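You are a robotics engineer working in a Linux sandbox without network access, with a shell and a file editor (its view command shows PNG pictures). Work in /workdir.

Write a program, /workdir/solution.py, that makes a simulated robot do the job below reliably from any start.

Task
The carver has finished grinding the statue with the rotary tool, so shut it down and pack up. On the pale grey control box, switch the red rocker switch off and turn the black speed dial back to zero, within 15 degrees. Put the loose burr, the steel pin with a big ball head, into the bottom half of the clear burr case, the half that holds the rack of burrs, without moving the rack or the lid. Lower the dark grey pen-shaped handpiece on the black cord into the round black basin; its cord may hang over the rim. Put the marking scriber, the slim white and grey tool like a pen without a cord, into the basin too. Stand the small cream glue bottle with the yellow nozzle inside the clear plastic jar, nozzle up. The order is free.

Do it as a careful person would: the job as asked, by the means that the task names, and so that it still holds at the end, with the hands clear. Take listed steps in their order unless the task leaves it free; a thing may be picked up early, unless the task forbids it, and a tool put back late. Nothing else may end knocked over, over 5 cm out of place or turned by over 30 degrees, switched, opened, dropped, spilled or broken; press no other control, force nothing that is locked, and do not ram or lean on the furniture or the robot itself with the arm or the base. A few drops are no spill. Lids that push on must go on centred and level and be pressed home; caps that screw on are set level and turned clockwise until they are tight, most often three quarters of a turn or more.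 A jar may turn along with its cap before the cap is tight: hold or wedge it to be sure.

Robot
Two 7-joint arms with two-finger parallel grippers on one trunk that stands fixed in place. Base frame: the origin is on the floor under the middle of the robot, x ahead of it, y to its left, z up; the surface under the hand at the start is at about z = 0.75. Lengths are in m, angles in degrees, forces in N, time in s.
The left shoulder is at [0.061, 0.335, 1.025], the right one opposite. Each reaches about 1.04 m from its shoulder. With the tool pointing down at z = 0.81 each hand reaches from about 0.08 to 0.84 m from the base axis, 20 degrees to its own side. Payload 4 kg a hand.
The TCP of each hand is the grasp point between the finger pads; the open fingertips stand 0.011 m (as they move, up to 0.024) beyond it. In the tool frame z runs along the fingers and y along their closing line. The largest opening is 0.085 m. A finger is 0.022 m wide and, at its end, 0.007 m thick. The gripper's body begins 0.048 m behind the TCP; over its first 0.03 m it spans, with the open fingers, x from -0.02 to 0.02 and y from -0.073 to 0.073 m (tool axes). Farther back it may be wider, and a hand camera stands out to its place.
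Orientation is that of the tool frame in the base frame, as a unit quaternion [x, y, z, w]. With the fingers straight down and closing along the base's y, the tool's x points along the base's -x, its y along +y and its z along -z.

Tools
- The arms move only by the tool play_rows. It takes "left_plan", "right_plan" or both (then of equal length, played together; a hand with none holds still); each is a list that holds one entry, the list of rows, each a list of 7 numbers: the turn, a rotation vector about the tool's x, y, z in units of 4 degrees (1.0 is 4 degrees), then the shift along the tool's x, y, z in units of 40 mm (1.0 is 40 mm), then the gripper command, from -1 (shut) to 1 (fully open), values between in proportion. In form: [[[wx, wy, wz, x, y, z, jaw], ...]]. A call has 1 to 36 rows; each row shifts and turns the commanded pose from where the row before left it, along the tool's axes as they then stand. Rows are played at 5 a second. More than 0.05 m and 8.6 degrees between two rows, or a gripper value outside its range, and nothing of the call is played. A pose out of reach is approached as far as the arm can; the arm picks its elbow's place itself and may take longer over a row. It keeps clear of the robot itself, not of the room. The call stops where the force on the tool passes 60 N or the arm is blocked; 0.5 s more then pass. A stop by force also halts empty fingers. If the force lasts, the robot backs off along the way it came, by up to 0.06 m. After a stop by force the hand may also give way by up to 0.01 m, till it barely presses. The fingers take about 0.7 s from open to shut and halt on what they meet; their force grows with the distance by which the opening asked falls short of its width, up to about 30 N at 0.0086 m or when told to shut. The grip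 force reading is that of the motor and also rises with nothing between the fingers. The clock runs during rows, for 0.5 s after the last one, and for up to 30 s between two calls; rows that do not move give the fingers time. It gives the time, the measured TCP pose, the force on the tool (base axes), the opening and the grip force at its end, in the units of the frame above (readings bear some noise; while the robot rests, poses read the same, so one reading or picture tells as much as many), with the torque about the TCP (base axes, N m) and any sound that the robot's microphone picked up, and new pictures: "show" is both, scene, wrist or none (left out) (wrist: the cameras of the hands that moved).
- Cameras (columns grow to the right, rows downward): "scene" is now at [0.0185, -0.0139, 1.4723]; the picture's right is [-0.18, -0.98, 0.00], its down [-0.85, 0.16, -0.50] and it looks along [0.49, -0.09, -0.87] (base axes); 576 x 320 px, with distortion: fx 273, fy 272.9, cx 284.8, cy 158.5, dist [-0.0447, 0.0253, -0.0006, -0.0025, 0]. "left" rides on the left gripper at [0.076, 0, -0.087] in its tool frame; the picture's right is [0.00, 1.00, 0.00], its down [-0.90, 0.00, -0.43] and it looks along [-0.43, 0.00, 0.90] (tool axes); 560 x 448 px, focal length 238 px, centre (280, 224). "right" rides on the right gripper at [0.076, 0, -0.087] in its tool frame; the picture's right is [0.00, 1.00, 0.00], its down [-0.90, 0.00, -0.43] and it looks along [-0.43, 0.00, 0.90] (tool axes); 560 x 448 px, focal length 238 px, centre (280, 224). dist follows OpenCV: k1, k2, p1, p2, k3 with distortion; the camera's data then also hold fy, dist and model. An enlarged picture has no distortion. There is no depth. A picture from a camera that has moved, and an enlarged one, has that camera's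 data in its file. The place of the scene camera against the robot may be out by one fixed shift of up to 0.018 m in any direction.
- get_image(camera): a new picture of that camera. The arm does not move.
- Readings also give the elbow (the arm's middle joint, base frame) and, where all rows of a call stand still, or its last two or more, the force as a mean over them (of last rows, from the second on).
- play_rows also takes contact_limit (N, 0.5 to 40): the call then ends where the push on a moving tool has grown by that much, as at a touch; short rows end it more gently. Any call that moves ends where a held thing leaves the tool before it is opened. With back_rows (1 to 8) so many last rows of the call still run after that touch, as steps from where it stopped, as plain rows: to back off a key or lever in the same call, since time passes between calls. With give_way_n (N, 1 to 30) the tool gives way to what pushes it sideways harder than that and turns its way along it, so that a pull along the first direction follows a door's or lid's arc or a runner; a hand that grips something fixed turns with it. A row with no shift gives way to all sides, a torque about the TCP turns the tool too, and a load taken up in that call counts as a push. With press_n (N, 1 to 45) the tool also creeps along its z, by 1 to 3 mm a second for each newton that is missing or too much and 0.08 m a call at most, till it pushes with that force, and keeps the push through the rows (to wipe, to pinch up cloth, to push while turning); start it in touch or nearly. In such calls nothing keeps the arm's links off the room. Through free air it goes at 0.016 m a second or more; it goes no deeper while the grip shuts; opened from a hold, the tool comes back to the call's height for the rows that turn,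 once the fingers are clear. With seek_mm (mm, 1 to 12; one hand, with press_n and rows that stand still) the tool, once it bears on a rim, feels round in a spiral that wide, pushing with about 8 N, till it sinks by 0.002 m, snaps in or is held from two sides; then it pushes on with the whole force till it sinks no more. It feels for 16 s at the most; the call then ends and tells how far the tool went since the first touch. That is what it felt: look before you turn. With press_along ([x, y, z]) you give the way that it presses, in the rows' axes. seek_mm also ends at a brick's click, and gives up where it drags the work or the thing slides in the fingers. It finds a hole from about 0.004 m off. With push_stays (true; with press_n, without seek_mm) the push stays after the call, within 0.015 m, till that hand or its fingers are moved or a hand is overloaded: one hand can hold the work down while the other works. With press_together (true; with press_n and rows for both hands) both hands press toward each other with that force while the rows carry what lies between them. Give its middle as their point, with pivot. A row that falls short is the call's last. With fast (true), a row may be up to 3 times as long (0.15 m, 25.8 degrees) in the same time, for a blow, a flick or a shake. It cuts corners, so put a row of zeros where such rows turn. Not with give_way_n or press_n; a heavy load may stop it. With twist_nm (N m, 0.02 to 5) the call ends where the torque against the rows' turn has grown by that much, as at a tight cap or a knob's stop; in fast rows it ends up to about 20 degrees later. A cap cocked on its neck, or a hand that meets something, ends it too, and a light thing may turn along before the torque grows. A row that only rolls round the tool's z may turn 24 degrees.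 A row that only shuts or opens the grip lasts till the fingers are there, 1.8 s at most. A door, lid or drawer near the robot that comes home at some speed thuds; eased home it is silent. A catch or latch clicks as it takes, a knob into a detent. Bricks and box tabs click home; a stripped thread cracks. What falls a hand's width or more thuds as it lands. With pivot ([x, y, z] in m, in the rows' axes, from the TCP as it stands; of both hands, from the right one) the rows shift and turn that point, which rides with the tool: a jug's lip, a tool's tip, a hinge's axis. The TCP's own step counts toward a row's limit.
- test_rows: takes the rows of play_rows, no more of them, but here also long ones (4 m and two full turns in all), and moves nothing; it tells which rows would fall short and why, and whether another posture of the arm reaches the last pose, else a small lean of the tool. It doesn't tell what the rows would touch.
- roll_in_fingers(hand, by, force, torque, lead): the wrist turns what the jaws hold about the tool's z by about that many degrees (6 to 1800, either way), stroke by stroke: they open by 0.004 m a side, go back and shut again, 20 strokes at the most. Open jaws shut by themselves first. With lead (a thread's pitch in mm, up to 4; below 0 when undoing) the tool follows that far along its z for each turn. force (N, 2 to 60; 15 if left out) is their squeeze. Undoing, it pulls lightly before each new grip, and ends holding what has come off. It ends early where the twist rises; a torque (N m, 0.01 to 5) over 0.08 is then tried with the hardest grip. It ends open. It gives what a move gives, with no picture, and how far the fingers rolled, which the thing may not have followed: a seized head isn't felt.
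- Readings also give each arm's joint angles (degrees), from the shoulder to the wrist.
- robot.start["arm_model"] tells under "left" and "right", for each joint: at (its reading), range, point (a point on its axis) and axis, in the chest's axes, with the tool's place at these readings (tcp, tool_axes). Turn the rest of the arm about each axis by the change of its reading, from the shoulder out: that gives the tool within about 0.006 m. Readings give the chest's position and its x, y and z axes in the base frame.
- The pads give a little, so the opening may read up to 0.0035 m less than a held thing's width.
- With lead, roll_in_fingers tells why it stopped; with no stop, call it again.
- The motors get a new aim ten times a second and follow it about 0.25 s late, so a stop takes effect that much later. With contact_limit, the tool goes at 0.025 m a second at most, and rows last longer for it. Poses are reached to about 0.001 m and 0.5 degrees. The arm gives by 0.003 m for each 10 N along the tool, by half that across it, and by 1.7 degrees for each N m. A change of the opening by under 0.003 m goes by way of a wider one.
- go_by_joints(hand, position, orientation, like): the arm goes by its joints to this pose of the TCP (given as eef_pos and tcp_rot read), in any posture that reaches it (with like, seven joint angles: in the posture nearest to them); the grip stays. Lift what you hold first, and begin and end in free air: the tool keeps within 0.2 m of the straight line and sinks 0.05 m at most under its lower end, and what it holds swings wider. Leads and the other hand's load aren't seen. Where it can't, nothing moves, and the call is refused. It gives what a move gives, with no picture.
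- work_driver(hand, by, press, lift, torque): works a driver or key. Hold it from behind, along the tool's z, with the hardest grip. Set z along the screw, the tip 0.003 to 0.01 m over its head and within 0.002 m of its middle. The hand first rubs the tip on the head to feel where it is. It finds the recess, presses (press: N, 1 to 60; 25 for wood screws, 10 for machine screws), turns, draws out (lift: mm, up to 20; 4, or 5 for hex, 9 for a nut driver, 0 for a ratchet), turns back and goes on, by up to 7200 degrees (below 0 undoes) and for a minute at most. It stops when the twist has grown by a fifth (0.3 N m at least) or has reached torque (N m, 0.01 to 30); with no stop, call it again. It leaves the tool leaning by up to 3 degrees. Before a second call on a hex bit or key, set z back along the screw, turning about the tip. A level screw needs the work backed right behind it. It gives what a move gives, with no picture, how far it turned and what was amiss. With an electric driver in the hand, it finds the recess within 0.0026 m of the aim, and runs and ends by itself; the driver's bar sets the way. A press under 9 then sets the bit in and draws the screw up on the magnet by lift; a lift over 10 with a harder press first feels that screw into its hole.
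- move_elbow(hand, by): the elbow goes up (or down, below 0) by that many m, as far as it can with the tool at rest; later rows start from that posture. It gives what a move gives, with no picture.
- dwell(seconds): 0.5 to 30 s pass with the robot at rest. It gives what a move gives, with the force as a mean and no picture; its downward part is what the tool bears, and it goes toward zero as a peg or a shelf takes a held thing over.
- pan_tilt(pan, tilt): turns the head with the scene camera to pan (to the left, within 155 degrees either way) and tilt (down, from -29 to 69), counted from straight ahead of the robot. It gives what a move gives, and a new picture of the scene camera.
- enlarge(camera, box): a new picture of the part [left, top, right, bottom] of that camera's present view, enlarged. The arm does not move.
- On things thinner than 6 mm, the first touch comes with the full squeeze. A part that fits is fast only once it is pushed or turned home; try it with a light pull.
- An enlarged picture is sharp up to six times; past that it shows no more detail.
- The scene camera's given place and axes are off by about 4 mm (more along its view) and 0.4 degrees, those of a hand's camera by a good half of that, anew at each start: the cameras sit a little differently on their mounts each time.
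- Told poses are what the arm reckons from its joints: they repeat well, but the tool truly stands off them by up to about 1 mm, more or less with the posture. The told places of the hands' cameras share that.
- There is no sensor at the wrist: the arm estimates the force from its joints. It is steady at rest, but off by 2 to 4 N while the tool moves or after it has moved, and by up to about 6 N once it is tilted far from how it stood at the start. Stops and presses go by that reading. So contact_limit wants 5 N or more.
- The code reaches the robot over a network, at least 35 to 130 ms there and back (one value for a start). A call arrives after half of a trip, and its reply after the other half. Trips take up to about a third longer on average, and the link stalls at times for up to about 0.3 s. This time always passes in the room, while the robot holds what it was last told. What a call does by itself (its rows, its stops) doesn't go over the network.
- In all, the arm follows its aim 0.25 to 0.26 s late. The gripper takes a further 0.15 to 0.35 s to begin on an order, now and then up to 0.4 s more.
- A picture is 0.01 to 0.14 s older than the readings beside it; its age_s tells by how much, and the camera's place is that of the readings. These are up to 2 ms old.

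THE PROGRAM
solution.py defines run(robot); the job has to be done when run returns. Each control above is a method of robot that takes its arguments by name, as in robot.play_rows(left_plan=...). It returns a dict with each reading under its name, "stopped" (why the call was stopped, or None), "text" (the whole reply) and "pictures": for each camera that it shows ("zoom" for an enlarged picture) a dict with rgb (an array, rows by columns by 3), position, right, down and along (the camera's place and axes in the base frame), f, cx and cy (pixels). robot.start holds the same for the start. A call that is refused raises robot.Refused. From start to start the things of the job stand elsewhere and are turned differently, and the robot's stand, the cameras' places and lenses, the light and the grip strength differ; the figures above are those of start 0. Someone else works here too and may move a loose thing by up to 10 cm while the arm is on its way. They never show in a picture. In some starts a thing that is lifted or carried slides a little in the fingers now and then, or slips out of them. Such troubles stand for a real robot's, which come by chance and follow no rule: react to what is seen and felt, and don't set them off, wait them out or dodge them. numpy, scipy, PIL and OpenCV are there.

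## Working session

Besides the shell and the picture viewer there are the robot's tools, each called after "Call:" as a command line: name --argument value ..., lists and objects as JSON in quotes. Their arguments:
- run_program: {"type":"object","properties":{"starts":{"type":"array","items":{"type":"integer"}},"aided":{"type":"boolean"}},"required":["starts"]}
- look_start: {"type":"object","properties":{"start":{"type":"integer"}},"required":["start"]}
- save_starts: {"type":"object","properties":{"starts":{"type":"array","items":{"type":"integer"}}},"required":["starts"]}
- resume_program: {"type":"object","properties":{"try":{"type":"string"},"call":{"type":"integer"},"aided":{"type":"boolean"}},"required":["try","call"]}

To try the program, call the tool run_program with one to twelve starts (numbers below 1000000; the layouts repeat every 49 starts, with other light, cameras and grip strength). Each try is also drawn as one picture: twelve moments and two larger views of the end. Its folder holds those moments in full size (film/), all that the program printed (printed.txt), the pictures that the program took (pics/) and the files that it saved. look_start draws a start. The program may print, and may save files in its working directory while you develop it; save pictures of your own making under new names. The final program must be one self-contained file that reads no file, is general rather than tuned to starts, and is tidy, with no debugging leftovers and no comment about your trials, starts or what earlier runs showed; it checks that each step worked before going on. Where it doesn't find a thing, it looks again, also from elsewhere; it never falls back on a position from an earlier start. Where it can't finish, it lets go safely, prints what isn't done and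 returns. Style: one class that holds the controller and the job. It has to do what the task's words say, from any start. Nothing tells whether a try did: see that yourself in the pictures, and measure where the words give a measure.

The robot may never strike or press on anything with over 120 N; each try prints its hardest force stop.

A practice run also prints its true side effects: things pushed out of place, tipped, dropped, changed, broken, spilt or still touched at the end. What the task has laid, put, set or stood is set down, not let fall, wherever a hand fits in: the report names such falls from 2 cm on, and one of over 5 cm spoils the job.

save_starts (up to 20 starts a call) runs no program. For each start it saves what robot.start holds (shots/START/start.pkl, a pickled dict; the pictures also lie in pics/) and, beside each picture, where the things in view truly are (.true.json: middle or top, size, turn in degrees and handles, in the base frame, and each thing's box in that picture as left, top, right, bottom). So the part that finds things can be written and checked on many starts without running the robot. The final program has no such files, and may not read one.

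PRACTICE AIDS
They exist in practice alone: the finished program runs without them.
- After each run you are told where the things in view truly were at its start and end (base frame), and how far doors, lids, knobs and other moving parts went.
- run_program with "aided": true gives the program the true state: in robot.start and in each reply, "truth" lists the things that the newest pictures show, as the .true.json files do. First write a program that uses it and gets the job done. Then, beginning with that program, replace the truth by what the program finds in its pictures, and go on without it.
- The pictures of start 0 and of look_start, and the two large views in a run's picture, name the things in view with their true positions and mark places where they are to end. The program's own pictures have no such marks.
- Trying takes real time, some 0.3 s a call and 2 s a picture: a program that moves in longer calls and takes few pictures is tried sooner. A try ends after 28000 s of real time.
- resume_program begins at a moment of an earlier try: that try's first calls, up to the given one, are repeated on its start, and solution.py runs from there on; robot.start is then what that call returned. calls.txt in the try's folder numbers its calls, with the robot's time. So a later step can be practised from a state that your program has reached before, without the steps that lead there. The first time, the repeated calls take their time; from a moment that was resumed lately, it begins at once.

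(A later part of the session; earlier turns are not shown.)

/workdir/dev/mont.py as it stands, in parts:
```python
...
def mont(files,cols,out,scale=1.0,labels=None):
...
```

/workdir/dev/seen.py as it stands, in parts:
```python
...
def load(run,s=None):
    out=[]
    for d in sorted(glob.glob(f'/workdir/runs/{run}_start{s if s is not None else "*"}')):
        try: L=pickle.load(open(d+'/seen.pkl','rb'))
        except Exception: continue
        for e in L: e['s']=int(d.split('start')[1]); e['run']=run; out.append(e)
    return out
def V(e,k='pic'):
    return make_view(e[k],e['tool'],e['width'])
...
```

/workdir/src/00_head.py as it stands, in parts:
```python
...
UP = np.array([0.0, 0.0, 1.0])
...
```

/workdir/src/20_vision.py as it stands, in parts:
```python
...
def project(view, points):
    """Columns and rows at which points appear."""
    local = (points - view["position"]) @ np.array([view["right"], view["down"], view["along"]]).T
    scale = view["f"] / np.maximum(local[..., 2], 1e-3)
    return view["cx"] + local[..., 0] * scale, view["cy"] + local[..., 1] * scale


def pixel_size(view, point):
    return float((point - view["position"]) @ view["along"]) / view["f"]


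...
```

View /workdir/view/a.png

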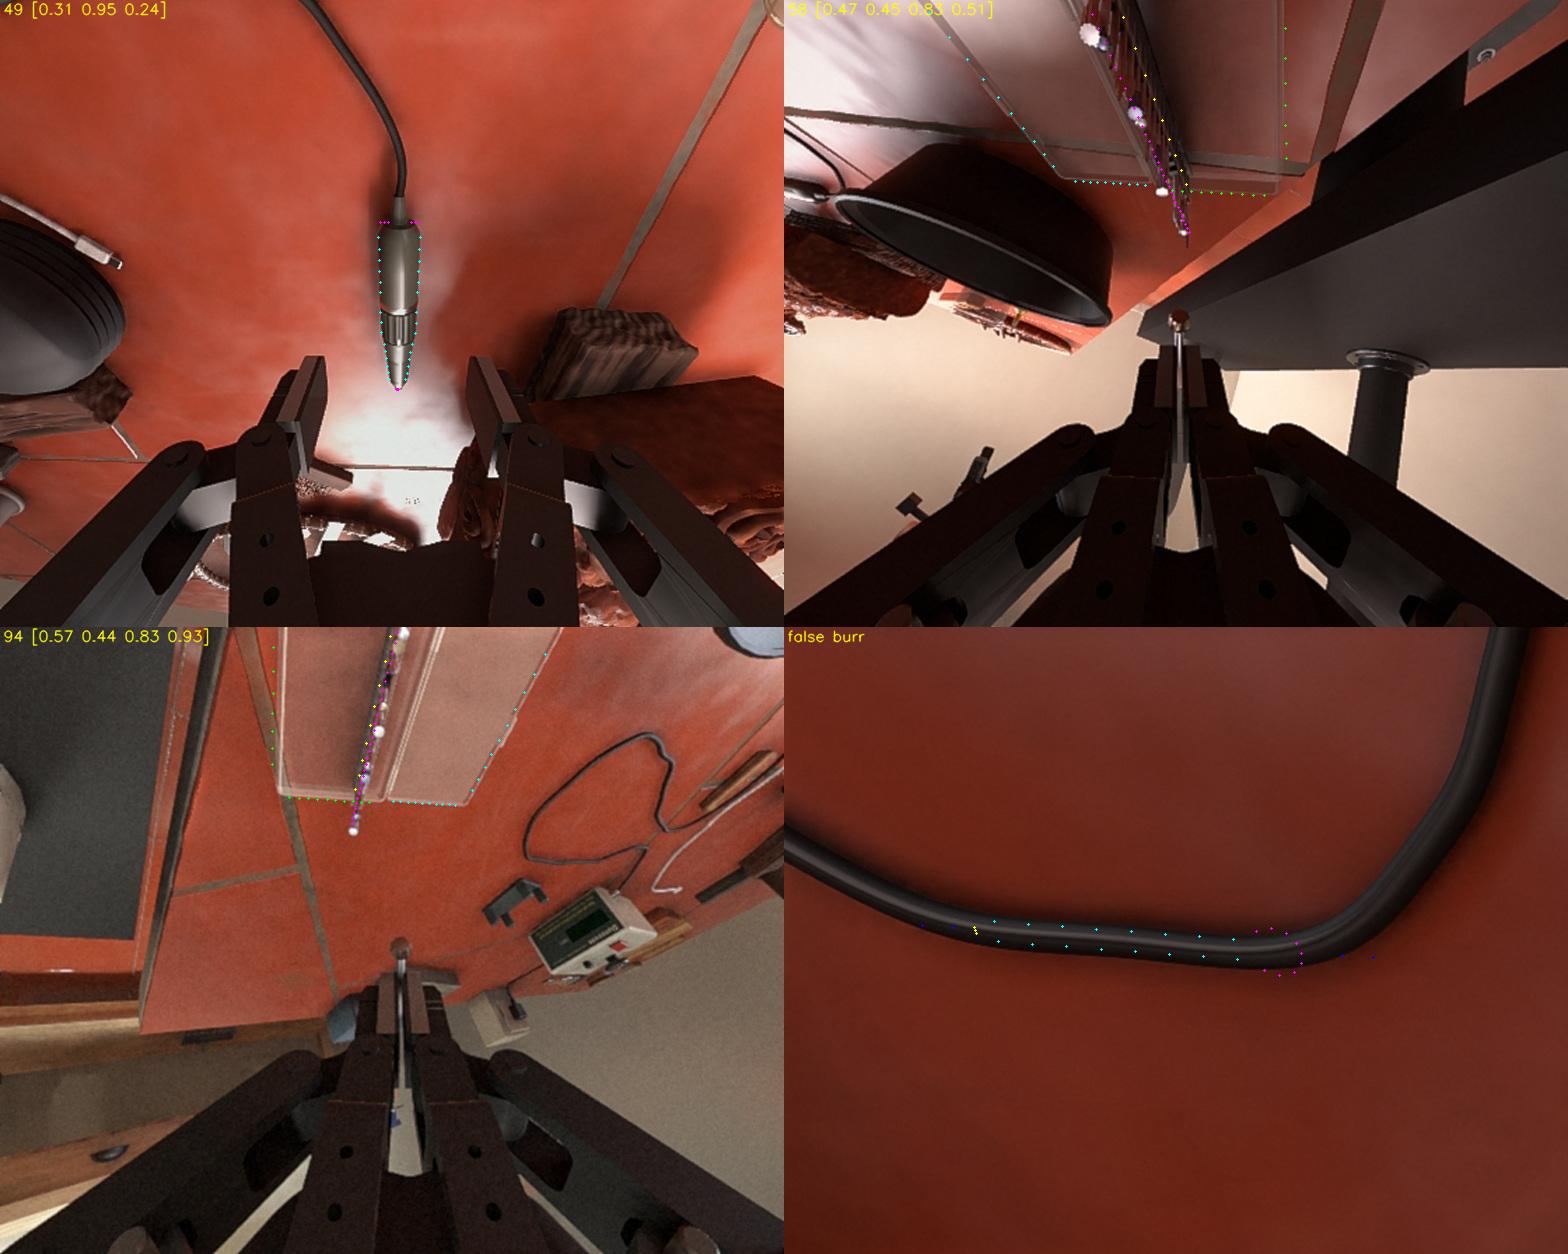

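```bash
cd /workdir/dev && cat > moved.py <<'EOF'
from seen import *
run=sys.argv[1]
E=load(run)
for s in sorted({e['s'] for e in E}):
    last={}; out=[]
    for e in E:
        if e['s']!=s: continue
        for k,t in e['truth'].items():
            c=np.array(t.get('centre',t.get('top')))
            if k in last and np.linalg.norm(c-last[k])>0.003: out.append(f"#{e['n']} {k} {np.round(last[k],3).tolist()}->{np.round(c,3).tolist()}")
            last[k]=c
    print(s,*out,sep='\n   ')
EOF
python3 moved.py 010 | cut -c1-120; python3 - <<'EOF'
import pickle
L=pickle.load(open('/workdir/runs/010_start49/seen.pkl','rb'))
for k,t in L[-1]['truth'].items(): print(k,{a:b for a,b in t.items() if a not in('box','name')})
EOF
```

```text
49
   #14 drum burr [0.279, -0.3, 0.777]->[0.337, -0.304, 0.776]
   #15 drum burr [0.337, -0.304, 0.776]->[0.279, -0.3, 0.777]
   #15 flame burr [0.302, -0.301, 0.777]->[0.273, -0.299, 0.777]
   #76 drum burr [0.279, -0.3, 0.777]->[0.308, -0.3, 0.781]
   #76 flame burr [0.273, -0.299, 0.777]->[0.302, -0.301, 0.777]
   #84 round burr [0.386, -0.39, 0.753]->[0.255, -0.269, 0.861]
   #84 drum burr [0.308, -0.3, 0.781]->[0.279, -0.3, 0.777]
   #84 ball burr [0.314, -0.302, 0.776]->[0.285, -0.3, 0.776]
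   #84 flame burr [0.302, -0.301, 0.777]->[0.273, -0.299, 0.777]
   #84 needle burr [0.349, -0.303, 0.781]->[0.262, -0.298, 0.778]
   #92 round burr [0.255, -0.269, 0.861]->[0.294, -0.264, 0.757]
   #92 drum burr [0.279, -0.3, 0.777]->[0.308, -0.3, 0.781]
   #92 needle burr [0.262, -0.298, 0.778]->[0.291, -0.299, 0.781]
   #96 ball burr [0.285, -0.3, 0.776]->[0.343, -0.303, 0.779]
   #96 flame burr [0.273, -0.299, 0.777]->[0.331, -0.302, 0.781]
   #96 needle burr [0.291, -0.299, 0.781]->[0.349, -0.303, 0.781]
   #103 marking scriber [0.506, 0.213, 0.759]->[0.317, 0.039, 0.895]
   #111 marking scriber [0.317, 0.039, 0.895]->[0.359, 0.013, 0.763]
   #111 drum burr [0.308, -0.3, 0.781]->[0.279, -0.3, 0.777]
   #111 ball burr [0.343, -0.303, 0.779]->[0.285, -0.3, 0.776]
   #116 drum burr [0.279, -0.3, 0.777]->[0.337, -0.304, 0.776]
   #116 ball burr [0.285, -0.3, 0.776]->[0.343, -0.303, 0.779]
   #134 glue bottle [0.233, 0.228, 0.799]->[0.345, 0.267, 0.934]
   #143 glue bottle [0.345, 0.267, 0.934]->[0.398, 0.27, 0.803]
50
   #9 needle burr [0.254, -0.241, 0.781]->[0.277, -0.294, 0.781]
   #14 cone burr [0.244, -0.22, 0.781]->[0.255, -0.247, 0.777]
   #14 ball burr [0.249, -0.237, 0.776]->[0.261, -0.263, 0.776]
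   #79 round burr [0.386, -0.34, 0.753]->[0.269, -0.19, 0.861]
   #79 cone burr [0.255, -0.247, 0.777]->[0.244, -0.22, 0.781]
   #79 needle burr [0.277, -0.294, 0.781]->[0.254, -0.241, 0.781]
   #79 ball burr [0.261, -0.263, 0.776]->[0.249, -0.237, 0.776]
   #79 drum burr [0.271, -0.284, 0.776]->[0.247, -0.231, 0.777]
   #79 flame burr [0.257, -0.252, 0.777]->[0.245, -0.226, 0.777]
   #87 round burr [0.269, -0.19, 0.861]->[0.287, -0.229, 0.757]
   #87 cone burr [0.244, -0.22, 0.781]->[0.255, -0.247, 0.777]
   #91 needle burr [0.254, -0.241, 0.781]->[0.277, -0.294, 0.781]
   #91 ball burr [0.25, -0.236, 0.776]->[0.274, -0.289, 0.779]
   #91 drum burr [0.248, -0.231, 0.777]->[0.271, -0.284, 0.776]
   #91 flame burr [0.246, -0.226, 0.777]->[0.27, -0.278, 0.781]
   #98 marking scriber [0.506, 0.263, 0.759]->[0.33, 0.1, 0.895]
   #98 cone burr [0.255, -0.247, 0.777]->[0.245, -0.22, 0.781]
   #98 ball burr [0.274, -0.289, 0.779]->[0.239, -0.21, 0.778]
   #98 drum burr [0.271, -0.284, 0.776]->[0.238, -0.204, 0.781]
   #98 flame burr [0.27, -0.278, 0.781]->[0.246, -0.226, 0.777]
   #106 marking scriber [0.33, 0.1, 0.895]->[0.359, 0.063, 0.763]
   #106 needle burr [0.277, -0.294, 0.781]->[0.241, -0.215, 0.778]
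   #106 drum burr [0.238, -0.204, 0.781]->[0.248, -0.231, 0.777]
   #108 needle burr [0.241, -0.215, 0.778]->[0.277, -0.294, 0.781]
   #111 ball burr [0.239, -0.21, 0.778]->[0.274, -0.289, 0.779]
   #111 drum burr [0.248, -0.231, 0.777]->[0.271, -0.284, 0.776]
   #111 flame burr [0.246, -0.226, 0.777]->[0.27, -0.278, 0.781]
   #129 glue bottle [0.23, 0.259, 0.799]->[0.347, 0.321, 0.934]
   #138 glue bottle [0.347, 0.321, 0.934]->[0.397, 0.32, 0.803]
58
   #14 drum burr [0.342, -0.222, 0.781]->[0.325, -0.198, 0.777]
   #14 ball burr [0.339, -0.217, 0.778]->[0.321, -0.193, 0.776]
   #15 drum burr [0.325, -0.198, 0.777]->[0.305, -0.177, 0.781]
   #15 ball burr [0.321, -0.193, 0.776]->[0.284, -0.149, 0.779]
   #15 flame burr [0.328, -0.203, 0.777]->[0.291, -0.158, 0.781]
   #62 drum burr [0.305, -0.177, 0.781]->[0.325, -0.198, 0.777]
   #62 ball burr [0.284, -0.149, 0.779]->[0.321, -0.193, 0.776]
   #62 flame burr [0.291, -0.158, 0.781]->[0.328, -0.203, 0.777]
   #65 ball burr [0.321, -0.193, 0.776]->[0.339, -0.217, 0.778]
   #72 round burr [0.436, -0.34, 0.753]->[0.269, -0.179, 0.864]
   #72 drum burr [0.325, -0.198, 0.777]->[0.289, -0.153, 0.776]
   #72 ball burr [0.339, -0.217, 0.778]->[0.303, -0.171, 0.776]
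   #72 cone burr [0.331, -0.208, 0.781]->[0.314, -0.185, 0.777]
   #72 flame burr [0.328, -0.203, 0.777]->[0.31, -0.18, 0.777]
   #78 round burr [0.269, -0.178, 0.863]->[0.191, 0.0, 0.049]
   #78 drum burr [0.289, -0.153, 0.776]->[0.305, -0.177, 0.781]
   #78 ball burr [0.303, -0.171, 0.776]->[0.339, -0.217, 0.778]
   #78 cone burr [0.314, -0.185, 0.777]->[0.331, -0.208, 0.781]
   #78 flame burr [0.31, -0.18, 0.777]->[0.291, -0.158, 0.781]
   #85 drum burr [0.305, -0.177, 0.781]->[0.325, -0.198, 0.777]
   #85 flame burr [0.291, -0.158, 0.781]->[0.328, -0.203, 0.777]
   #87 drum burr [0.325, -0.198, 0.777]->[0.305, -0.177, 0.781]
   #87 ball burr [0.339, -0.217, 0.778]->[0.284, -0.149, 0.779]
   #87 flame burr [0.328, -0.203, 0.777]->[0.291, -0.158, 0.781]
   #92 ball burr [0.284, -0.149, 0.779]->[0.339, -0.217, 0.778]
   #94 drum burr [0.305, -0.177, 0.781]->[0.342, -0.222, 0.781]
   #97 flame burr [0.291, -0.158, 0.781]->[0.328, -0.203, 0.777]
   #119 marking scriber [0.556, 0.263, 0.759]->[0.336, 0.057, 0.895]
   #119 drum burr [0.342, -0.222, 0.781]->[0.305, -0.177, 0.781]
   #119 ball burr [0.339, -0.217, 0.778]->[0.303, -0.171, 0.776]
   #119 needle burr [0.335, -0.212, 0.778]->[0.28, -0.145, 0.781]
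   #119 flame burr [0.328, -0.203, 0.777]->[0.291, -0.158, 0.781]
   #127 marking scriber [0.336, 0.057, 0.895]->[0.369, 0.02, 0.763]
   #129 drum burr [0.305, -0.177, 0.781]->[0.342, -0.222, 0.781]
   #132 ball burr [0.303, -0.171, 0.776]->[0.339, -0.217, 0.778]
   #150 glue bottle [0.383, 0.236, 0.799]->[0.399, 0.32, 0.934]
   #159 glue bottle [0.399, 0.32, 0.934]->[0.451, 0.32, 0.803]
61
   #14 ball burr [0.285, -0.208, 0.779]->[0.259, -0.194, 0.776]
   #76 flame burr [0.249, -0.188, 0.777]->[0.275, -0.201, 0.781]
   #84 round burr [0.386, -0.34, 0.753]->[0.313, -0.179, 0.859]
   #84 flame burr [0.275, -0.201, 0.781]->[0.249, -0.188, 0.777]
   #92 round burr [0.313, -0.179, 0.859]->[0.269, -0.166, 0.757]
   #92 needle burr [0.29, -0.21, 0.781]->[0.24, -0.181, 0.781]
   #92 ball burr [0.259, -0.194, 0.776]->[0.234, -0.18, 0.776]
   #92 drum burr [0.255, -0.19, 0.781]->[0.229, -0.177, 0.777]
   #92 flame burr [0.249, -0.188, 0.777]->[0.224, -0.174, 0.777]
   #92 cone burr [0.244, -0.185, 0.777]->[0.22, -0.17, 0.781]
   #96 needle burr [0.24, -0.181, 0.781]->[0.29, -0.21, 0.781]
   #96 ball burr [0.234, -0.18, 0.776]->[0.285, -0.208, 0.779]
   #96 drum burr [0.229, -0.177, 0.777]->[0.279, -0.206, 0.776]
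   #103 marking scriber [0.506, 0.263, 0.759]->[0.289, 0.056, 0.894]
   #103 ball burr [0.285, -0.208, 0.779]->[0.234, -0.18, 0.776]
   #103 drum burr [0.279, -0.206, 0.776]->[0.229, -0.177, 0.777]
   #111 marking scriber [0.289, 0.056, 0.894]->[0.318, 0.018, 0.763]
   #111 needle burr [0.29, -0.21, 0.781]->[0.214, -0.168, 0.778]
   #111 ball burr [0.234, -0.18, 0.776]->[0.209, -0.165, 0.778]
   #126 needle burr [0.214, -0.168, 0.778]->[0.29, -0.21, 0.781]
   #126 ball burr [0.209, -0.165, 0.778]->[0.285, -0.208, 0.779]
   #134 glue bottle [0.215, 0.281, 0.799]->[0.343, 0.32, 0.934]
   #143 glue bottle [0.343, 0.32, 0.934]->[0.391, 0.321, 0.803]
62
   #15 drum burr [0.322, -0.149, 0.776]->[0.264, -0.155, 0.777]
   #56 power switch [0.737, -0.266, 0.842]->[0.735, -0.271, 0.842]
   #56 handpiece cord [0.609, -0.079, 0.753]->[0.606, -0.081, 0.753]
   #56 direction switch [0.736, -0.318, 0.845]->[0.738, -0.323, 0.845]
   #61 flame burr [0.287, -0.153, 0.777]->[0.316, -0.148, 0.781]
   #61 drum burr [0.264, -0.155, 0.777]->[0.292, -0.151, 0.781]
   #69 round burr [0.386, -0.34, 0.753]->[0.326, -0.112, 0.859]
   #69 ball burr [0.298, -0.152, 0.776]->[0.327, -0.147, 0.779]
   #69 flame burr [0.316, -0.148, 0.781]->[0.287, -0.153, 0.777]
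   #69 needle burr [0.333, -0.146, 0.781]->[0.275, -0.152, 0.781]
   #69 drum burr [0.292, -0.151, 0.781]->[0.322, -0.149, 0.776]
   #77 round burr [0.326, -0.112, 0.859]->[0.274, -0.135, 0.757]
   #77 ball burr [0.327, -0.147, 0.779]->[0.27, -0.155, 0.776]
   #77 flame burr [0.287, -0.153, 0.777]->[0.258, -0.156, 0.777]
   #77 needle burr [0.275, -0.152, 0.781]->[0.246, -0.157, 0.778]
   #77 drum burr [0.322, -0.149, 0.776]->[0.292, -0.151, 0.781]
   #77 cone burr [0.281, -0.153, 0.777]->[0.252, -0.155, 0.781]
   #88 marking scriber [0.506, 0.263, 0.759]->[0.282, 0.061, 0.893]
   #88 ball burr [0.27, -0.155, 0.776]->[0.298, -0.152, 0.776]
   #88 flame burr [0.258, -0.156, 0.777]->[0.316, -0.148, 0.781]
   #88 needle burr [0.246, -0.157, 0.778]->[0.333, -0.146, 0.781]
   #88 drum burr [0.292, -0.151, 0.781]->[0.322, -0.149, 0.776]
   #96 marking scriber [0.282, 0.061, 0.893]->[0.356, 0.061, 0.763]
   #104 rough prop block [0.689, 0.486, 0.772]->[0.659, 0.649, 0.772]
   #106 rough prop block [0.659, 0.649, 0.772]->[0.689, 0.486, 0.772]
   #122 glue bottle [0.298, 0.431, 0.799]->[0.347, 0.322, 0.934]
   #131 glue bottle [0.347, 0.322, 0.934]->[0.4, 0.321, 0.803]
81
   #9 drum burr [0.385, -0.275, 0.776]->[0.357, -0.267, 0.781]
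   #14 ball burr [0.391, -0.275, 0.779]->[0.362, -0.27, 0.776]
   #14 drum burr [0.357, -0.267, 0.781]->[0.3, -0.256, 0.781]
   #18 ball burr [0.362, -0.27, 0.776]->[0.391, -0.275, 0.779]
   #21 drum burr [0.3, -0.256, 0.781]->[0.385, -0.275, 0.776]
   #61 ball burr [0.391, -0.275, 0.779]->[0.362, -0.27, 0.776]
   #61 drum burr [0.385, -0.275, 0.776]->[0.357, -0.267, 0.781]
   #69 round burr [0.386, -0.39, 0.753]->[0.307, -0.224, 0.857]
   #69 ball burr [0.362, -0.27, 0.776]->[0.334, -0.265, 0.776]
   #69 flame burr [0.38, -0.272, 0.781]->[0.323, -0.262, 0.777]
   #69 drum burr [0.357, -0.267, 0.781]->[0.329, -0.263, 0.777]
   #69 needle burr [0.397, -0.275, 0.781]->[0.34, -0.264, 0.781]
   #69 cone burr [0.345, -0.266, 0.777]->[0.317, -0.259, 0.781]
   #77 round burr [0.307, -0.224, 0.857]->[0.352, -0.233, 0.757]
   #77 drum burr [0.329, -0.263, 0.777]->[0.357, -0.268, 0.781]
   #77 needle burr [0.34, -0.264, 0.781]->[0.312, -0.259, 0.778]
   #81 ball burr [0.334, -0.265, 0.776]->[0.391, -0.275, 0.779]
   #81 flame burr [0.323, -0.262, 0.777]->[0.38, -0.272, 0.781]
   #81 drum burr [0.357, -0.268, 0.781]->[0.385, -0.275, 0.776]
   #81 needle burr [0.312, -0.259, 0.778]->[0.397, -0.276, 0.781]
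   #88 marking scriber [0.506, 0.213, 0.759]->[0.327, 0.054, 0.895]
   #88 ball burr [0.391, -0.275, 0.779]->[0.306, -0.258, 0.778]
   #88 flame burr [0.38, -0.272, 0.781]->[0.323, -0.262, 0.777]
   #88 drum burr [0.385, -0.275, 0.776]->[0.329, -0.263, 0.777]
   #96 marking scriber [0.327, 0.054, 0.895]->[0.357, 0.014, 0.763]
   #96 needle burr [0.397, -0.276, 0.781]->[0.312, -0.259, 0.778]
   #101 ball burr [0.306, -0.258, 0.778]->[0.391, -0.275, 0.779]
   #101 flame burr [0.323, -0.262, 0.777]->[0.38, -0.272, 0.781]
   #101 drum burr [0.329, -0.263, 0.777]->[0.357, -0.268, 0.781]
   #101 needle burr [0.312, -0.259, 0.778]->[0.397, -0.276, 0.781]
   #111 drum burr [0.357, -0.268, 0.781]->[0.385, -0.275, 0.776]
   #119 glue bottle [0.229, 0.228, 0.799]->[0.343, 0.272, 0.935]
   #119 drum burr [0.385, -0.275, 0.776]->[0.357, -0.268, 0.781]
   #128 glue bottle [0.343, 0.272, 0.935]->[0.396, 0.271, 0.803]
89
   #9 drum burr [0.35, -0.181, 0.776]->[0.337, -0.238, 0.777]
   #9 ball burr [0.35, -0.175, 0.779]->[0.332, -0.26, 0.778]
   #9 needle burr [0.351, -0.17, 0.781]->[0.333, -0.255, 0.778]
   #14 ball burr [0.332, -0.26, 0.778]->[0.339, -0.232, 0.776]
   #14 cone burr [0.333, -0.249, 0.781]->[0.341, -0.221, 0.777]
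   #18 drum burr [0.337, -0.238, 0.777]->[0.342, -0.209, 0.781]
   #76 drum burr [0.342, -0.209, 0.781]->[0.337, -0.238, 0.777]
   #76 ball burr [0.339, -0.232, 0.776]->[0.332, -0.26, 0.778]
   #76 cone burr [0.341, -0.221, 0.777]->[0.333, -0.249, 0.781]
   #84 round burr [0.486, -0.34, 0.753]->[0.303, -0.244, 0.863]
   #84 drum burr [0.337, -0.238, 0.777]->[0.342, -0.209, 0.781]
   #84 ball burr [0.332, -0.26, 0.778]->[0.339, -0.232, 0.776]
   #84 needle burr [0.333, -0.255, 0.778]->[0.338, -0.226, 0.781]
   #92 round burr [0.303, -0.244, 0.863]->[0.333, -0.201, 0.757]
   #92 burr case_top [0.332, -0.216, 0.754]->[0.329, -0.215, 0.754]
   #92 drum burr [0.342, -0.209, 0.781]->[0.335, -0.237, 0.777]
   #92 ball burr [0.339, -0.232, 0.776]->[0.33, -0.26, 0.778]
   #92 cone burr [0.333, -0.249, 0.781]->[0.338, -0.22, 0.777]
   #92 flame burr [0.336, -0.243, 0.777]->[0.34, -0.214, 0.777]
   #96 drum burr [0.335, -0.237, 0.777]->[0.328, -0.265, 0.781]
   #96 needle burr [0.336, -0.225, 0.781]->[0.331, -0.254, 0.778]
   #96 cone burr [0.338, -0.22, 0.777]->[0.331, -0.248, 0.781]
   #96 flame burr [0.34, -0.214, 0.777]->[0.334, -0.243, 0.777]
   #103 marking scriber [0.606, 0.263, 0.759]->[0.414, 0.094, 0.894]
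   #103 drum burr [0.328, -0.265, 0.781]->[0.347, -0.18, 0.776]
   #103 ball burr [0.33, -0.26, 0.778]->[0.342, -0.203, 0.776]
   #103 needle burr [0.331, -0.254, 0.778]->[0.348, -0.168, 0.781]
   #103 flame burr [0.334, -0.243, 0.777]->[0.344, -0.186, 0.781]
   #111 marking scriber [0.414, 0.094, 0.894]->[0.457, 0.063, 0.763]
   #111 drum burr [0.347, -0.18, 0.776]->[0.339, -0.208, 0.781]
   #116 drum burr [0.339, -0.208, 0.781]->[0.328, -0.265, 0.781]
   #116 ball burr [0.342, -0.203, 0.776]->[0.33, -0.26, 0.778]
   #116 needle burr [0.348, -0.168, 0.781]->[0.331, -0.254, 0.778]
   #116 flame burr [0.344, -0.186, 0.781]->[0.334, -0.243, 0.777]
   #126 drum burr [0.328, -0.265, 0.781]->[0.335, -0.237, 0.777]
   #126 ball burr [0.33, -0.26, 0.778]->[0.337, -0.231, 0.776]
   #134 glue bottle [0.32, 0.34, 0.799]->[0.449, 0.318, 0.934]
   #134 ball burr [0.337, -0.231, 0.776]->[0.33, -0.26, 0.778]
   #143 glue bottle [0.449, 0.318, 0.934]->[0.501, 0.323, 0.803]
   #143 ball burr [0.33, -0.26, 0.778]->[0.337, -0.231, 0.776]
94
   #5 drum burr [0.264, -0.239, 0.781]->[0.257, -0.211, 0.777]
   #9 drum burr [0.257, -0.211, 0.777]->[0.264, -0.239, 0.781]
   #14 drum burr [0.264, -0.239, 0.781]->[0.246, -0.183, 0.781]
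   #14 ball burr [0.263, -0.233, 0.778]->[0.255, -0.205, 0.776]
   #14 needle burr [0.261, -0.227, 0.778]->[0.252, -0.2, 0.781]
   #15 flame burr [0.258, -0.216, 0.777]->[0.25, -0.189, 0.777]
   #15 ball burr [0.255, -0.205, 0.776]->[0.263, -0.233, 0.778]
   #15 cone burr [0.259, -0.222, 0.781]->[0.251, -0.194, 0.777]
   #64 drum burr [0.246, -0.183, 0.781]->[0.257, -0.211, 0.777]
   #64 flame burr [0.25, -0.189, 0.777]->[0.258, -0.216, 0.777]
   #64 ball burr [0.263, -0.233, 0.778]->[0.255, -0.205, 0.776]
   #64 cone burr [0.251, -0.194, 0.777]->[0.259, -0.222, 0.781]
   #64 needle burr [0.252, -0.2, 0.781]->[0.261, -0.227, 0.778]
   #72 round burr [0.386, -0.34, 0.753]->[0.236, -0.229, 0.913]
   #72 cone burr [0.259, -0.222, 0.781]->[0.251, -0.194, 0.777]
   #72 needle burr [0.261, -0.227, 0.778]->[0.252, -0.2, 0.781]
   #82 round burr [0.236, -0.229, 0.912]->[0.221, -0.175, 0.761]
   #82 drum burr [0.257, -0.211, 0.777]->[0.246, -0.183, 0.781]
   #82 flame burr [0.258, -0.216, 0.777]->[0.239, -0.161, 0.781]
   #82 ball burr [0.255, -0.205, 0.776]->[0.246, -0.177, 0.776]
   #85 flame burr [0.239, -0.161, 0.781]->[0.25, -0.189, 0.777]
   #85 ball burr [0.246, -0.177, 0.776]->[0.263, -0.233, 0.778]
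   #93 drum burr [0.246, -0.183, 0.781]->[0.257, -0.211, 0.777]
   #93 flame burr [0.25, -0.189, 0.777]->[0.258, -0.216, 0.777]
   #93 cone burr [0.251, -0.194, 0.777]->[0.259, -0.222, 0.781]
   #93 needle burr [0.252, -0.2, 0.781]->[0.261, -0.227, 0.778]
   #113 drum burr [0.257, -0.211, 0.777]->[0.246, -0.183, 0.781]
   #113 flame burr [0.258, -0.216, 0.777]->[0.239, -0.161, 0.781]
   #113 ball burr [0.263, -0.233, 0.778]->[0.246, -0.177, 0.776]
   #113 needle burr [0.261, -0.227, 0.778]->[0.252, -0.2, 0.781]
   #117 drum burr [0.246, -0.183, 0.781]->[0.257, -0.211, 0.777]
   #117 flame burr [0.239, -0.161, 0.781]->[0.25, -0.189, 0.777]
   #117 ball burr [0.246, -0.177, 0.776]->[0.255, -0.205, 0.776]
   #117 cone burr [0.259, -0.222, 0.781]->[0.251, -0.194, 0.777]
   #126 ball burr [0.255, -0.205, 0.776]->[0.263, -0.233, 0.778]
   #126 cone burr [0.251, -0.194, 0.777]->[0.259, -0.222, 0.781]
   #126 needle burr [0.252, -0.2, 0.781]->[0.261, -0.227, 0.778]
   #134 drum burr [0.257, -0.211, 0.777]->[0.239, -0.155, 0.776]
   #134 flame burr [0.25, -0.189, 0.777]->[0.239, -0.161, 0.781]
   #134 ball burr [0.263, -0.233, 0.778]->[0.237, -0.15, 0.779]
   #134 needle burr [0.261, -0.227, 0.778]->[0.234, -0.145, 0.781]
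   #139 drum burr [0.239, -0.155, 0.776]->[0.264, -0.239, 0.781]
   #141 drum burr [0.264, -0.239, 0.781]->[0.257, -0.211, 0.777]
   #141 flame burr [0.239, -0.161, 0.781]->[0.258, -0.216, 0.777]
   #141 ball burr [0.237, -0.15, 0.779]->[0.255, -0.205, 0.776]
   #144 ball burr [0.255, -0.205, 0.776]->[0.263, -0.233, 0.778]
   #146 needle burr [0.234, -0.145, 0.781]->[0.252, -0.2, 0.781]
   #146 rough prop block [0.689, 0.486, 0.772]->[0.659, 0.649, 0.772]
   #149 rough prop block [0.659, 0.649, 0.772]->[0.689, 0.486, 0.772]
   #156 marking scriber [0.506, 0.263, 0.759]->[0.288, 0.058, 0.895]
   #156 drum burr [0.257, -0.211, 0.777]->[0.239, -0.155, 0.776]
   #156 flame burr [0.258, -0.216, 0.777]->[0.239, -0.161, 0.781]
   #156 ball burr [0.263, -0.233, 0.778]->[0.246, -0.177, 0.776]
   #156 needle burr [0.252, -0.2, 0.781]->[0.234, -0.145, 0.781]
   #164 marking scriber [0.288, 0.058, 0.895]->[0.318, 0.019, 0.763]
   #164 drum burr [0.239, -0.155, 0.776]->[0.246, -0.183, 0.781]
   #174 rotary handpiece [0.676, 0.281, 0.763]->[0.311, 0.089, 0.891]
   #174 collet ring [0.676, 0.281, 0.763]->[0.311, 0.089, 0.891]
   #174 handpiece cord [0.609, -0.079, 0.753]->[0.576, -0.108, 0.782]
   #174 drum burr [0.246, -0.183, 0.781]->[0.239, -0.155, 0.776]
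   #182 rotary handpiece [0.311, 0.089, 0.891]->[0.347, 0.051, 0.785]
   #182 collet ring [0.311, 0.089, 0.891]->[0.347, 0.051, 0.785]
   #185 drum burr [0.239, -0.155, 0.776]->[0.264, -0.239, 0.781]
   #185 ball burr [0.246, -0.177, 0.776]->[0.263, -0.233, 0.778]
   #193 glue bottle [0.308, 0.335, 0.799]->[0.353, 0.319, 0.935]
   #202 glue bottle [0.353, 0.319, 0.935]->[0.401, 0.32, 0.803]
power switch {'centre': [0.737, -0.316, 0.842], 'moves': 'turns', 'axis': [0.0, 1.0, 0.0], 'pivot': [0.738, -0.316, 0.839], 'now': -14.0, 'shut_open': [-14.0, 14.0]}
speed dial {'centre': [0.799, -0.35, 0.853], 'handles': [[0.799, -0.35, 0.856]], 'moves': 'turns', 'axis': [0.0, 0.0, -1.0], 'pivot': [0.799, -0.35, 0.838], 'now': 1.4, 'shut_open': [0.0, 270.0]}
round burr {'centre': [0.294, -0.264, 0.757], 'size': [0.007, 0.007, 0.052], 'yaw': 93.0, 'tilt': 87, 'foot_top_z': [0.751, 0.762]}
burr case_top {'top': [0.3, -0.291, 0.754], 'size': [0.11, 0.068], 'yaw': -4.0}
rotary handpiece {'centre': [0.676, 0.231, 0.763], 'size': [0.029, 0.027, 0.156], 'yaw': 126.0, 'tilt': 91, 'foot_top_z': [0.748, 0.779]}
black rubber basin_top {'top': [0.34, -0.01, 0.754], 'size': [0.12, 0.12], 'yaw': -90.0}
marking scriber {'centre': [0.359, 0.013, 0.763], 'size': [0.154, 0.018, 0.018], 'yaw': 143.0, 'tilt': 9, 'foot_top_z': [0.753, 0.773]}
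glue bottle {'centre': [0.398, 0.27, 0.803], 'size': [0.035, 0.035, 0.098], 'yaw': -146.0, 'tilt': 0, 'foot_top_z': [0.754, 0.852]}
plastic jar_top {'top': [0.4, 0.27, 0.753], 'size': [0.044, 0.044], 'yaw': -90.0}
plastic jar {'centre': [0.4, 0.27, 0.797], 'size': [0.076, 0.074, 0.094], 'yaw': -90.0, 'tilt': 0, 'foot_top_z': [0.75, 0.844]}
black rubber basin {'centre': [0.34, -0.01, 0.786], 'size': [0.23, 0.224, 0.072], 'yaw': -90.0, 'tilt': 0, 'foot_top_z': [0.75, 0.822]}
burr rack {'centre': [0.299, -0.305, 0.765], 'moves': 'turns', 'axis': [1.0, -0.07, 0.0], 'pivot': [0.299, -0.308, 0.757], 'now': 72.1, 'shut_open': [0.0, 75.0]}
burr case {'centre': [0.3, -0.291, 0.756], 'size': [0.116, 0.074, 0.012], 'yaw': -4.0, 'tilt': 0, 'foot_top_z': [0.75, 0.762]}
burr case lid {'centre': [0.295, -0.368, 0.753], 'handles': [[0.292, -0.406, 0.755]], 'moves': 'turns', 'axis': [1.0, -0.07, 0.0], 'pivot': [0.297, -0.329, 0.76], 'now': 180.0, 'shut_open': [0.0, 180.0]}
collet ring {'centre': [0.676, 0.231, 0.763], 'handles': [[0.676, 0.23, 0.763]], 'moves': 'turns', 'axis': [0.81, 0.59, -0.02], 'pivot': [0.676, 0.23, 0.763], 'now': -0.0, 'shut_open': [0.0, 60.0]}
handpiece rest {'centre': [0.56, -0.35, 0.765], 'size': [0.07, 0.05, 0.03], 'yaw': -90.0, 'tilt': 0, 'foot_top_z': [0.75, 0.78]}
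large whetstone {'centre': [0.58, -0.58, 0.764], 'size': [0.18, 0.06, 0.028], 'yaw': -10.0, 'tilt': 0, 'foot_top_z': [0.75, 0.778]}
whetstone soaking trough {'centre': [0.56, -0.675, 0.777], 'size': [0.208, 0.093, 0.055], 'yaw': 0.0, 'tilt': 0, 'foot_top_z': [0.75, 0.805]}
rough prop block {'centre': [0.689, 0.436, 0.772], 'size': [0.261, 0.085, 0.045], 'yaw': -149.0, 'tilt': 0, 'foot_top_z': [0.75, 0.795]}
drum burr {'centre': [0.337, -0.304, 0.776], 'size': [0.004, 0.004, 0.04], 'yaw': -4.0, 'tilt': 20, 'foot_top_z': [0.756, 0.796]}
ball burr {'centre': [0.343, -0.303, 0.779], 'size': [0.005, 0.005, 0.047], 'yaw': -4.0, 'tilt': 20, 'foot_top_z': [0.756, 0.802]}
flame burr {'centre': [0.331, -0.302, 0.781], 'size': [0.004, 0.004, 0.051], 'yaw': -4.0, 'tilt': 20, 'foot_top_z': [0.756, 0.806]}
needle burr {'centre': [0.349, -0.303, 0.781], 'size': [0.003, 0.003, 0.051], 'yaw': -4.0, 'tilt': 20, 'foot_top_z': [0.756, 0.805]}
motor control box {'centre': [0.78, -0.35, 0.794], 'size': [0.135, 0.15, 0.088], 'yaw': -90.0, 'tilt': 0, 'foot_top_z': [0.75, 0.838]}
handpiece cord {'centre': [0.609, -0.129, 0.753], 'corners': [[0.74, -0.271, 0.77], [0.6, 0.176, 0.766], [0.585, 0.167, 0.76], [0.477, -0.271, 0.753]], 'top_z': 0.77}
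pale stick offcut {'centre': [0.686, -0.108, 0.756], 'size': [0.074, 0.022, 0.012], 'yaw': -68.0, 'tilt': 0, 'foot_top_z': [0.75, 0.762]}
white charging cable {'centre': [0.822, -0.157, 0.752], 'corners': [[0.98, -0.23, 0.752], [0.753, 0.018, 0.752], [0.748, -0.019, 0.752], [0.909, -0.252, 0.752]], 'top_z': 0.752}
black oil can {'centre': [0.822, -0.004, 0.829], 'size': [0.123, 0.123, 0.158], 'yaw': -90.0, 'tilt': 0, 'foot_top_z': [0.75, 0.908]}
direction switch {'centre': [0.736, -0.368, 0.845], 'handles': [[0.736, -0.368, 0.846]], 'moves': 'slides', 'axis': [0.0, -1.0, 0.0], 'now': 0.0, 'shut_open': [0.0, 0.016]}
motor control box cord {'centre': [0.918, -0.505, 0.758], 'corners': [[0.931, -0.628, 0.781], [0.855, -0.38, 0.77], [0.852, -0.386, 0.768], [0.93, -0.628, 0.774]], 'top_z': 0.795}
large lead plug {'centre': [0.996, -0.229, 0.753], 'size': [0.032, 0.014, 0.006], 'yaw': 5.0, 'tilt': 0, 'foot_top_z': [0.75, 0.756]}
cone burr {'centre': [0.268, -0.297, 0.781], 'size': [0.004, 0.004, 0.051], 'yaw': -4.0, 'tilt': 20, 'foot_top_z': [0.756, 0.806]}
small lead plug {'centre': [0.755, 0.031, 0.753], 'size': [0.028, 0.011, 0.006], 'yaw': 82.0, 'tilt': 0, 'foot_top_z': [0.75, 0.756]}
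small whetstone {'centre': [0.925, 0.297, 0.757], 'size': [0.078, 0.028, 0.014], 'yaw': -94.0, 'tilt': 0, 'foot_top_z': [0.75, 0.764]}
```

```bash
cd /workdir/dev && sed -i "s/        for k,t in e\['truth'\].items():/        for k,t in e['truth'].items():\n            if k.endswith('burr') and k!='round burr' or k in ('rough prop block','collet ring','handpiece cord'): continue/" moved.py && cat > v2.py <<'EOF'
from seen import *
E=load('010'); ims=[];lab=[]
def crop(v,c,r,size=380):
    u,w=project(v,c[None]); h=r/pixel_size(v,c)
    M=np.array([[size/2/h,0,size/2-u[0]*size/2/h],[0,size/2/h,size/2-w[0]*size/2/h]])
    return cv2.warpAffine(v['rgb'][...,::-1],M,(size,size),flags=cv2.INTER_CUBIC)
for e in E:
    if e['name']=='case' and abs(e['width']-0.06)<0.002 and e['found']:
        ims.append(crop(V(e,'zoom'),e['found'][0]+e['found'][1]@[0,0.015,0],0.06)); lab.append(e['s'])
k=0
for e in E:
    if e['name']=='basin' and abs(e['width']-0.06)<0.002 and e['found'] and e['s'] in (49,61,94):
        ims.append(crop(V(e,'zoom'),e['found'][0]+0.03*UP,0.15)); lab.append(e['s'])
for e in E:
    if e['name']=='jar' and abs(e['width']-0.06)<0.002 and e['found'] and e['s'] in (49,61):
        ims.append(crop(V(e,'zoom'),e['found'][0]+0.05*UP,0.08)); lab.append(e['s'])
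mont(ims,4,'/workdir/view/a.png',1,lab)
EOF
python3 v2.py; cut -c1-200 ../runs/010_start94/log.txt | grep -v 'get_image\|enlarge' | awk '/>stow handpiece/{p=1} />stow bottle/{p=0} p' | grep -v '^>feel\|^>find\|^<find' | head -30
```

```text
>stow handpiece [854s]
>pick handpiece [854s]
>hover_over handpiece [854s]
  #165 t=328.7 l24 [0.6267, 0.2452, 0.8939] y36 l12 F[1.1, -0.6, -1.0] w0.0551 g0.1 q[-6, 43, -36, 82, 40, 60, 104] 
>spot_again left handpiece [865s]
  SPOT handpiece #167 [0.63* 0.44 0.41 0.39 0.38 z0.68*] at [0.6743, 0.2811, 0.75] h37 err [-1.7, 0.1] cal [0.0, 1.2, -1.5]
  #168 t=330.7 l4 [0.6316, 0.2491, 0.8542] y36 l12 F[0.5, -1.6, 0.0] w0.0551 g0.1 q[-6, 46, -34, 84, 42, 55, 101] 
  #169 t=334.1 l10 [0.6424, 0.258, 0.7879] y37 l12 F[1.2, -0.5, 1.3] w0.0551 g0.0 q[-5, 52, -30, 84, 46, 48, 99] 
<feel_toward 0.0005577974919913111
  #170 t=335.9 l6 [0.6448, 0.2591, 0.7768] y37 l12 F[1.0, -0.3, 1.3] w0.0551 g0.1 q[-5, 54, -30, 84, 46, 48, 99] 
<feel_toward 0.0007924221209959521
  #171 t=337.5 l2 [0.645, 0.2588, 0.7773] y37 l12 F[1.1, -0.8, 1.6] w0.0289 g37.1 q[-5, 54, -30, 84, 46, 48, 99] 
  #172 t=339.9 l9 [0.6451, 0.2587, 0.8921] y37 l12 F[0.4, -0.3, -2.7] w0.0289 g36.9 q[-7, 45, -35, 78, 39, 61, 106] 
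>set_down left handpiece [907s]
  #173 t=344.0 l18 [0.3351, 0.0618, 0.9122] y131 l2 F[1.1, -0.7, -2.2] w0.0285 g37.1 q[27, 23, -23, 107, 11, 54, -7] 
>spot_again left basin [932s]
  SPOT basin #174 [0.65* 0.41 0.43 0.37 0.66*] at [0.3382, 0.0406, 0.75] h0 err [-1.8, 0.6] cal [0.0, 1.2, -1.5]
  #175 t=345.5 l4 [0.3672, 0.0234, 0.8923] y132 l2 F[0.0, -0.2, -1.5] w0.0285 g36.5 q[30, 30, -22, 100, 13, 55, -9] 
  #176 t=349.2 l11 [0.3677, 0.0228, 0.8217] y132 l1 F[0.5, -0.6, 3.0] w0.0285 g36.9 q[32, 36, -19, 105, 16, 43, -12] 
<feel_toward 0.001997837224904376
  #177 t=351.3 l14 [0.369, 0.0221, 0.8081] y132 l0 F[0.4, 0.5, 2.0] w0.0285 g37.3 q[33, 37, -18, 106, 17, 39, -12] stopped in row 8 (left hand): the force on the tool changed by as much as was asked; 
  #178 t=352.4 l9 [0.3691, 0.0219, 0.8084] y132 l0 F[-1.1, 0.4, 1.3] w0.0285 g36.8 q[33, 37, -18, 106, 17, 40, -12] stopped in row 3 (left hand): the force on the tool changed by as much as was asked;
<feel_toward 0.023309192009839795
  #179 t=353.8 l2 [0.3691, 0.0216, 0.8075] y132 l1 F[0.4, -0.8, 0.6] w0.0425 g0.1 q[33, 38, -18, 105, 17, 40, -12] 
  #180 t=356.4 l10 [0.3691, 0.0216, 0.9074] y132 l1 F[-0.4, -0.9, 0.5] w0.0425 g0.0 q[30, 28, -22, 99, 12, 56, -8] 
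>after handpiece [1004s]
  #181 t=358.9 l10 [0.2981, 0.0401, 0.9604] y180 l0 F[0.4, -0.1, 0.4] w0.0603 g0.1 q[39, 15, -14, 106, 4, 59, -54] 
>spot_again left basin [1010s]
  SPOT basin #182 [0.77* 0.73* 0.42 0.64* 0.77*] at [0.3407, 0.0384, 0.75] h0 err [0.7, -1.6] cal [0.0, 1.2, -1.5]
```

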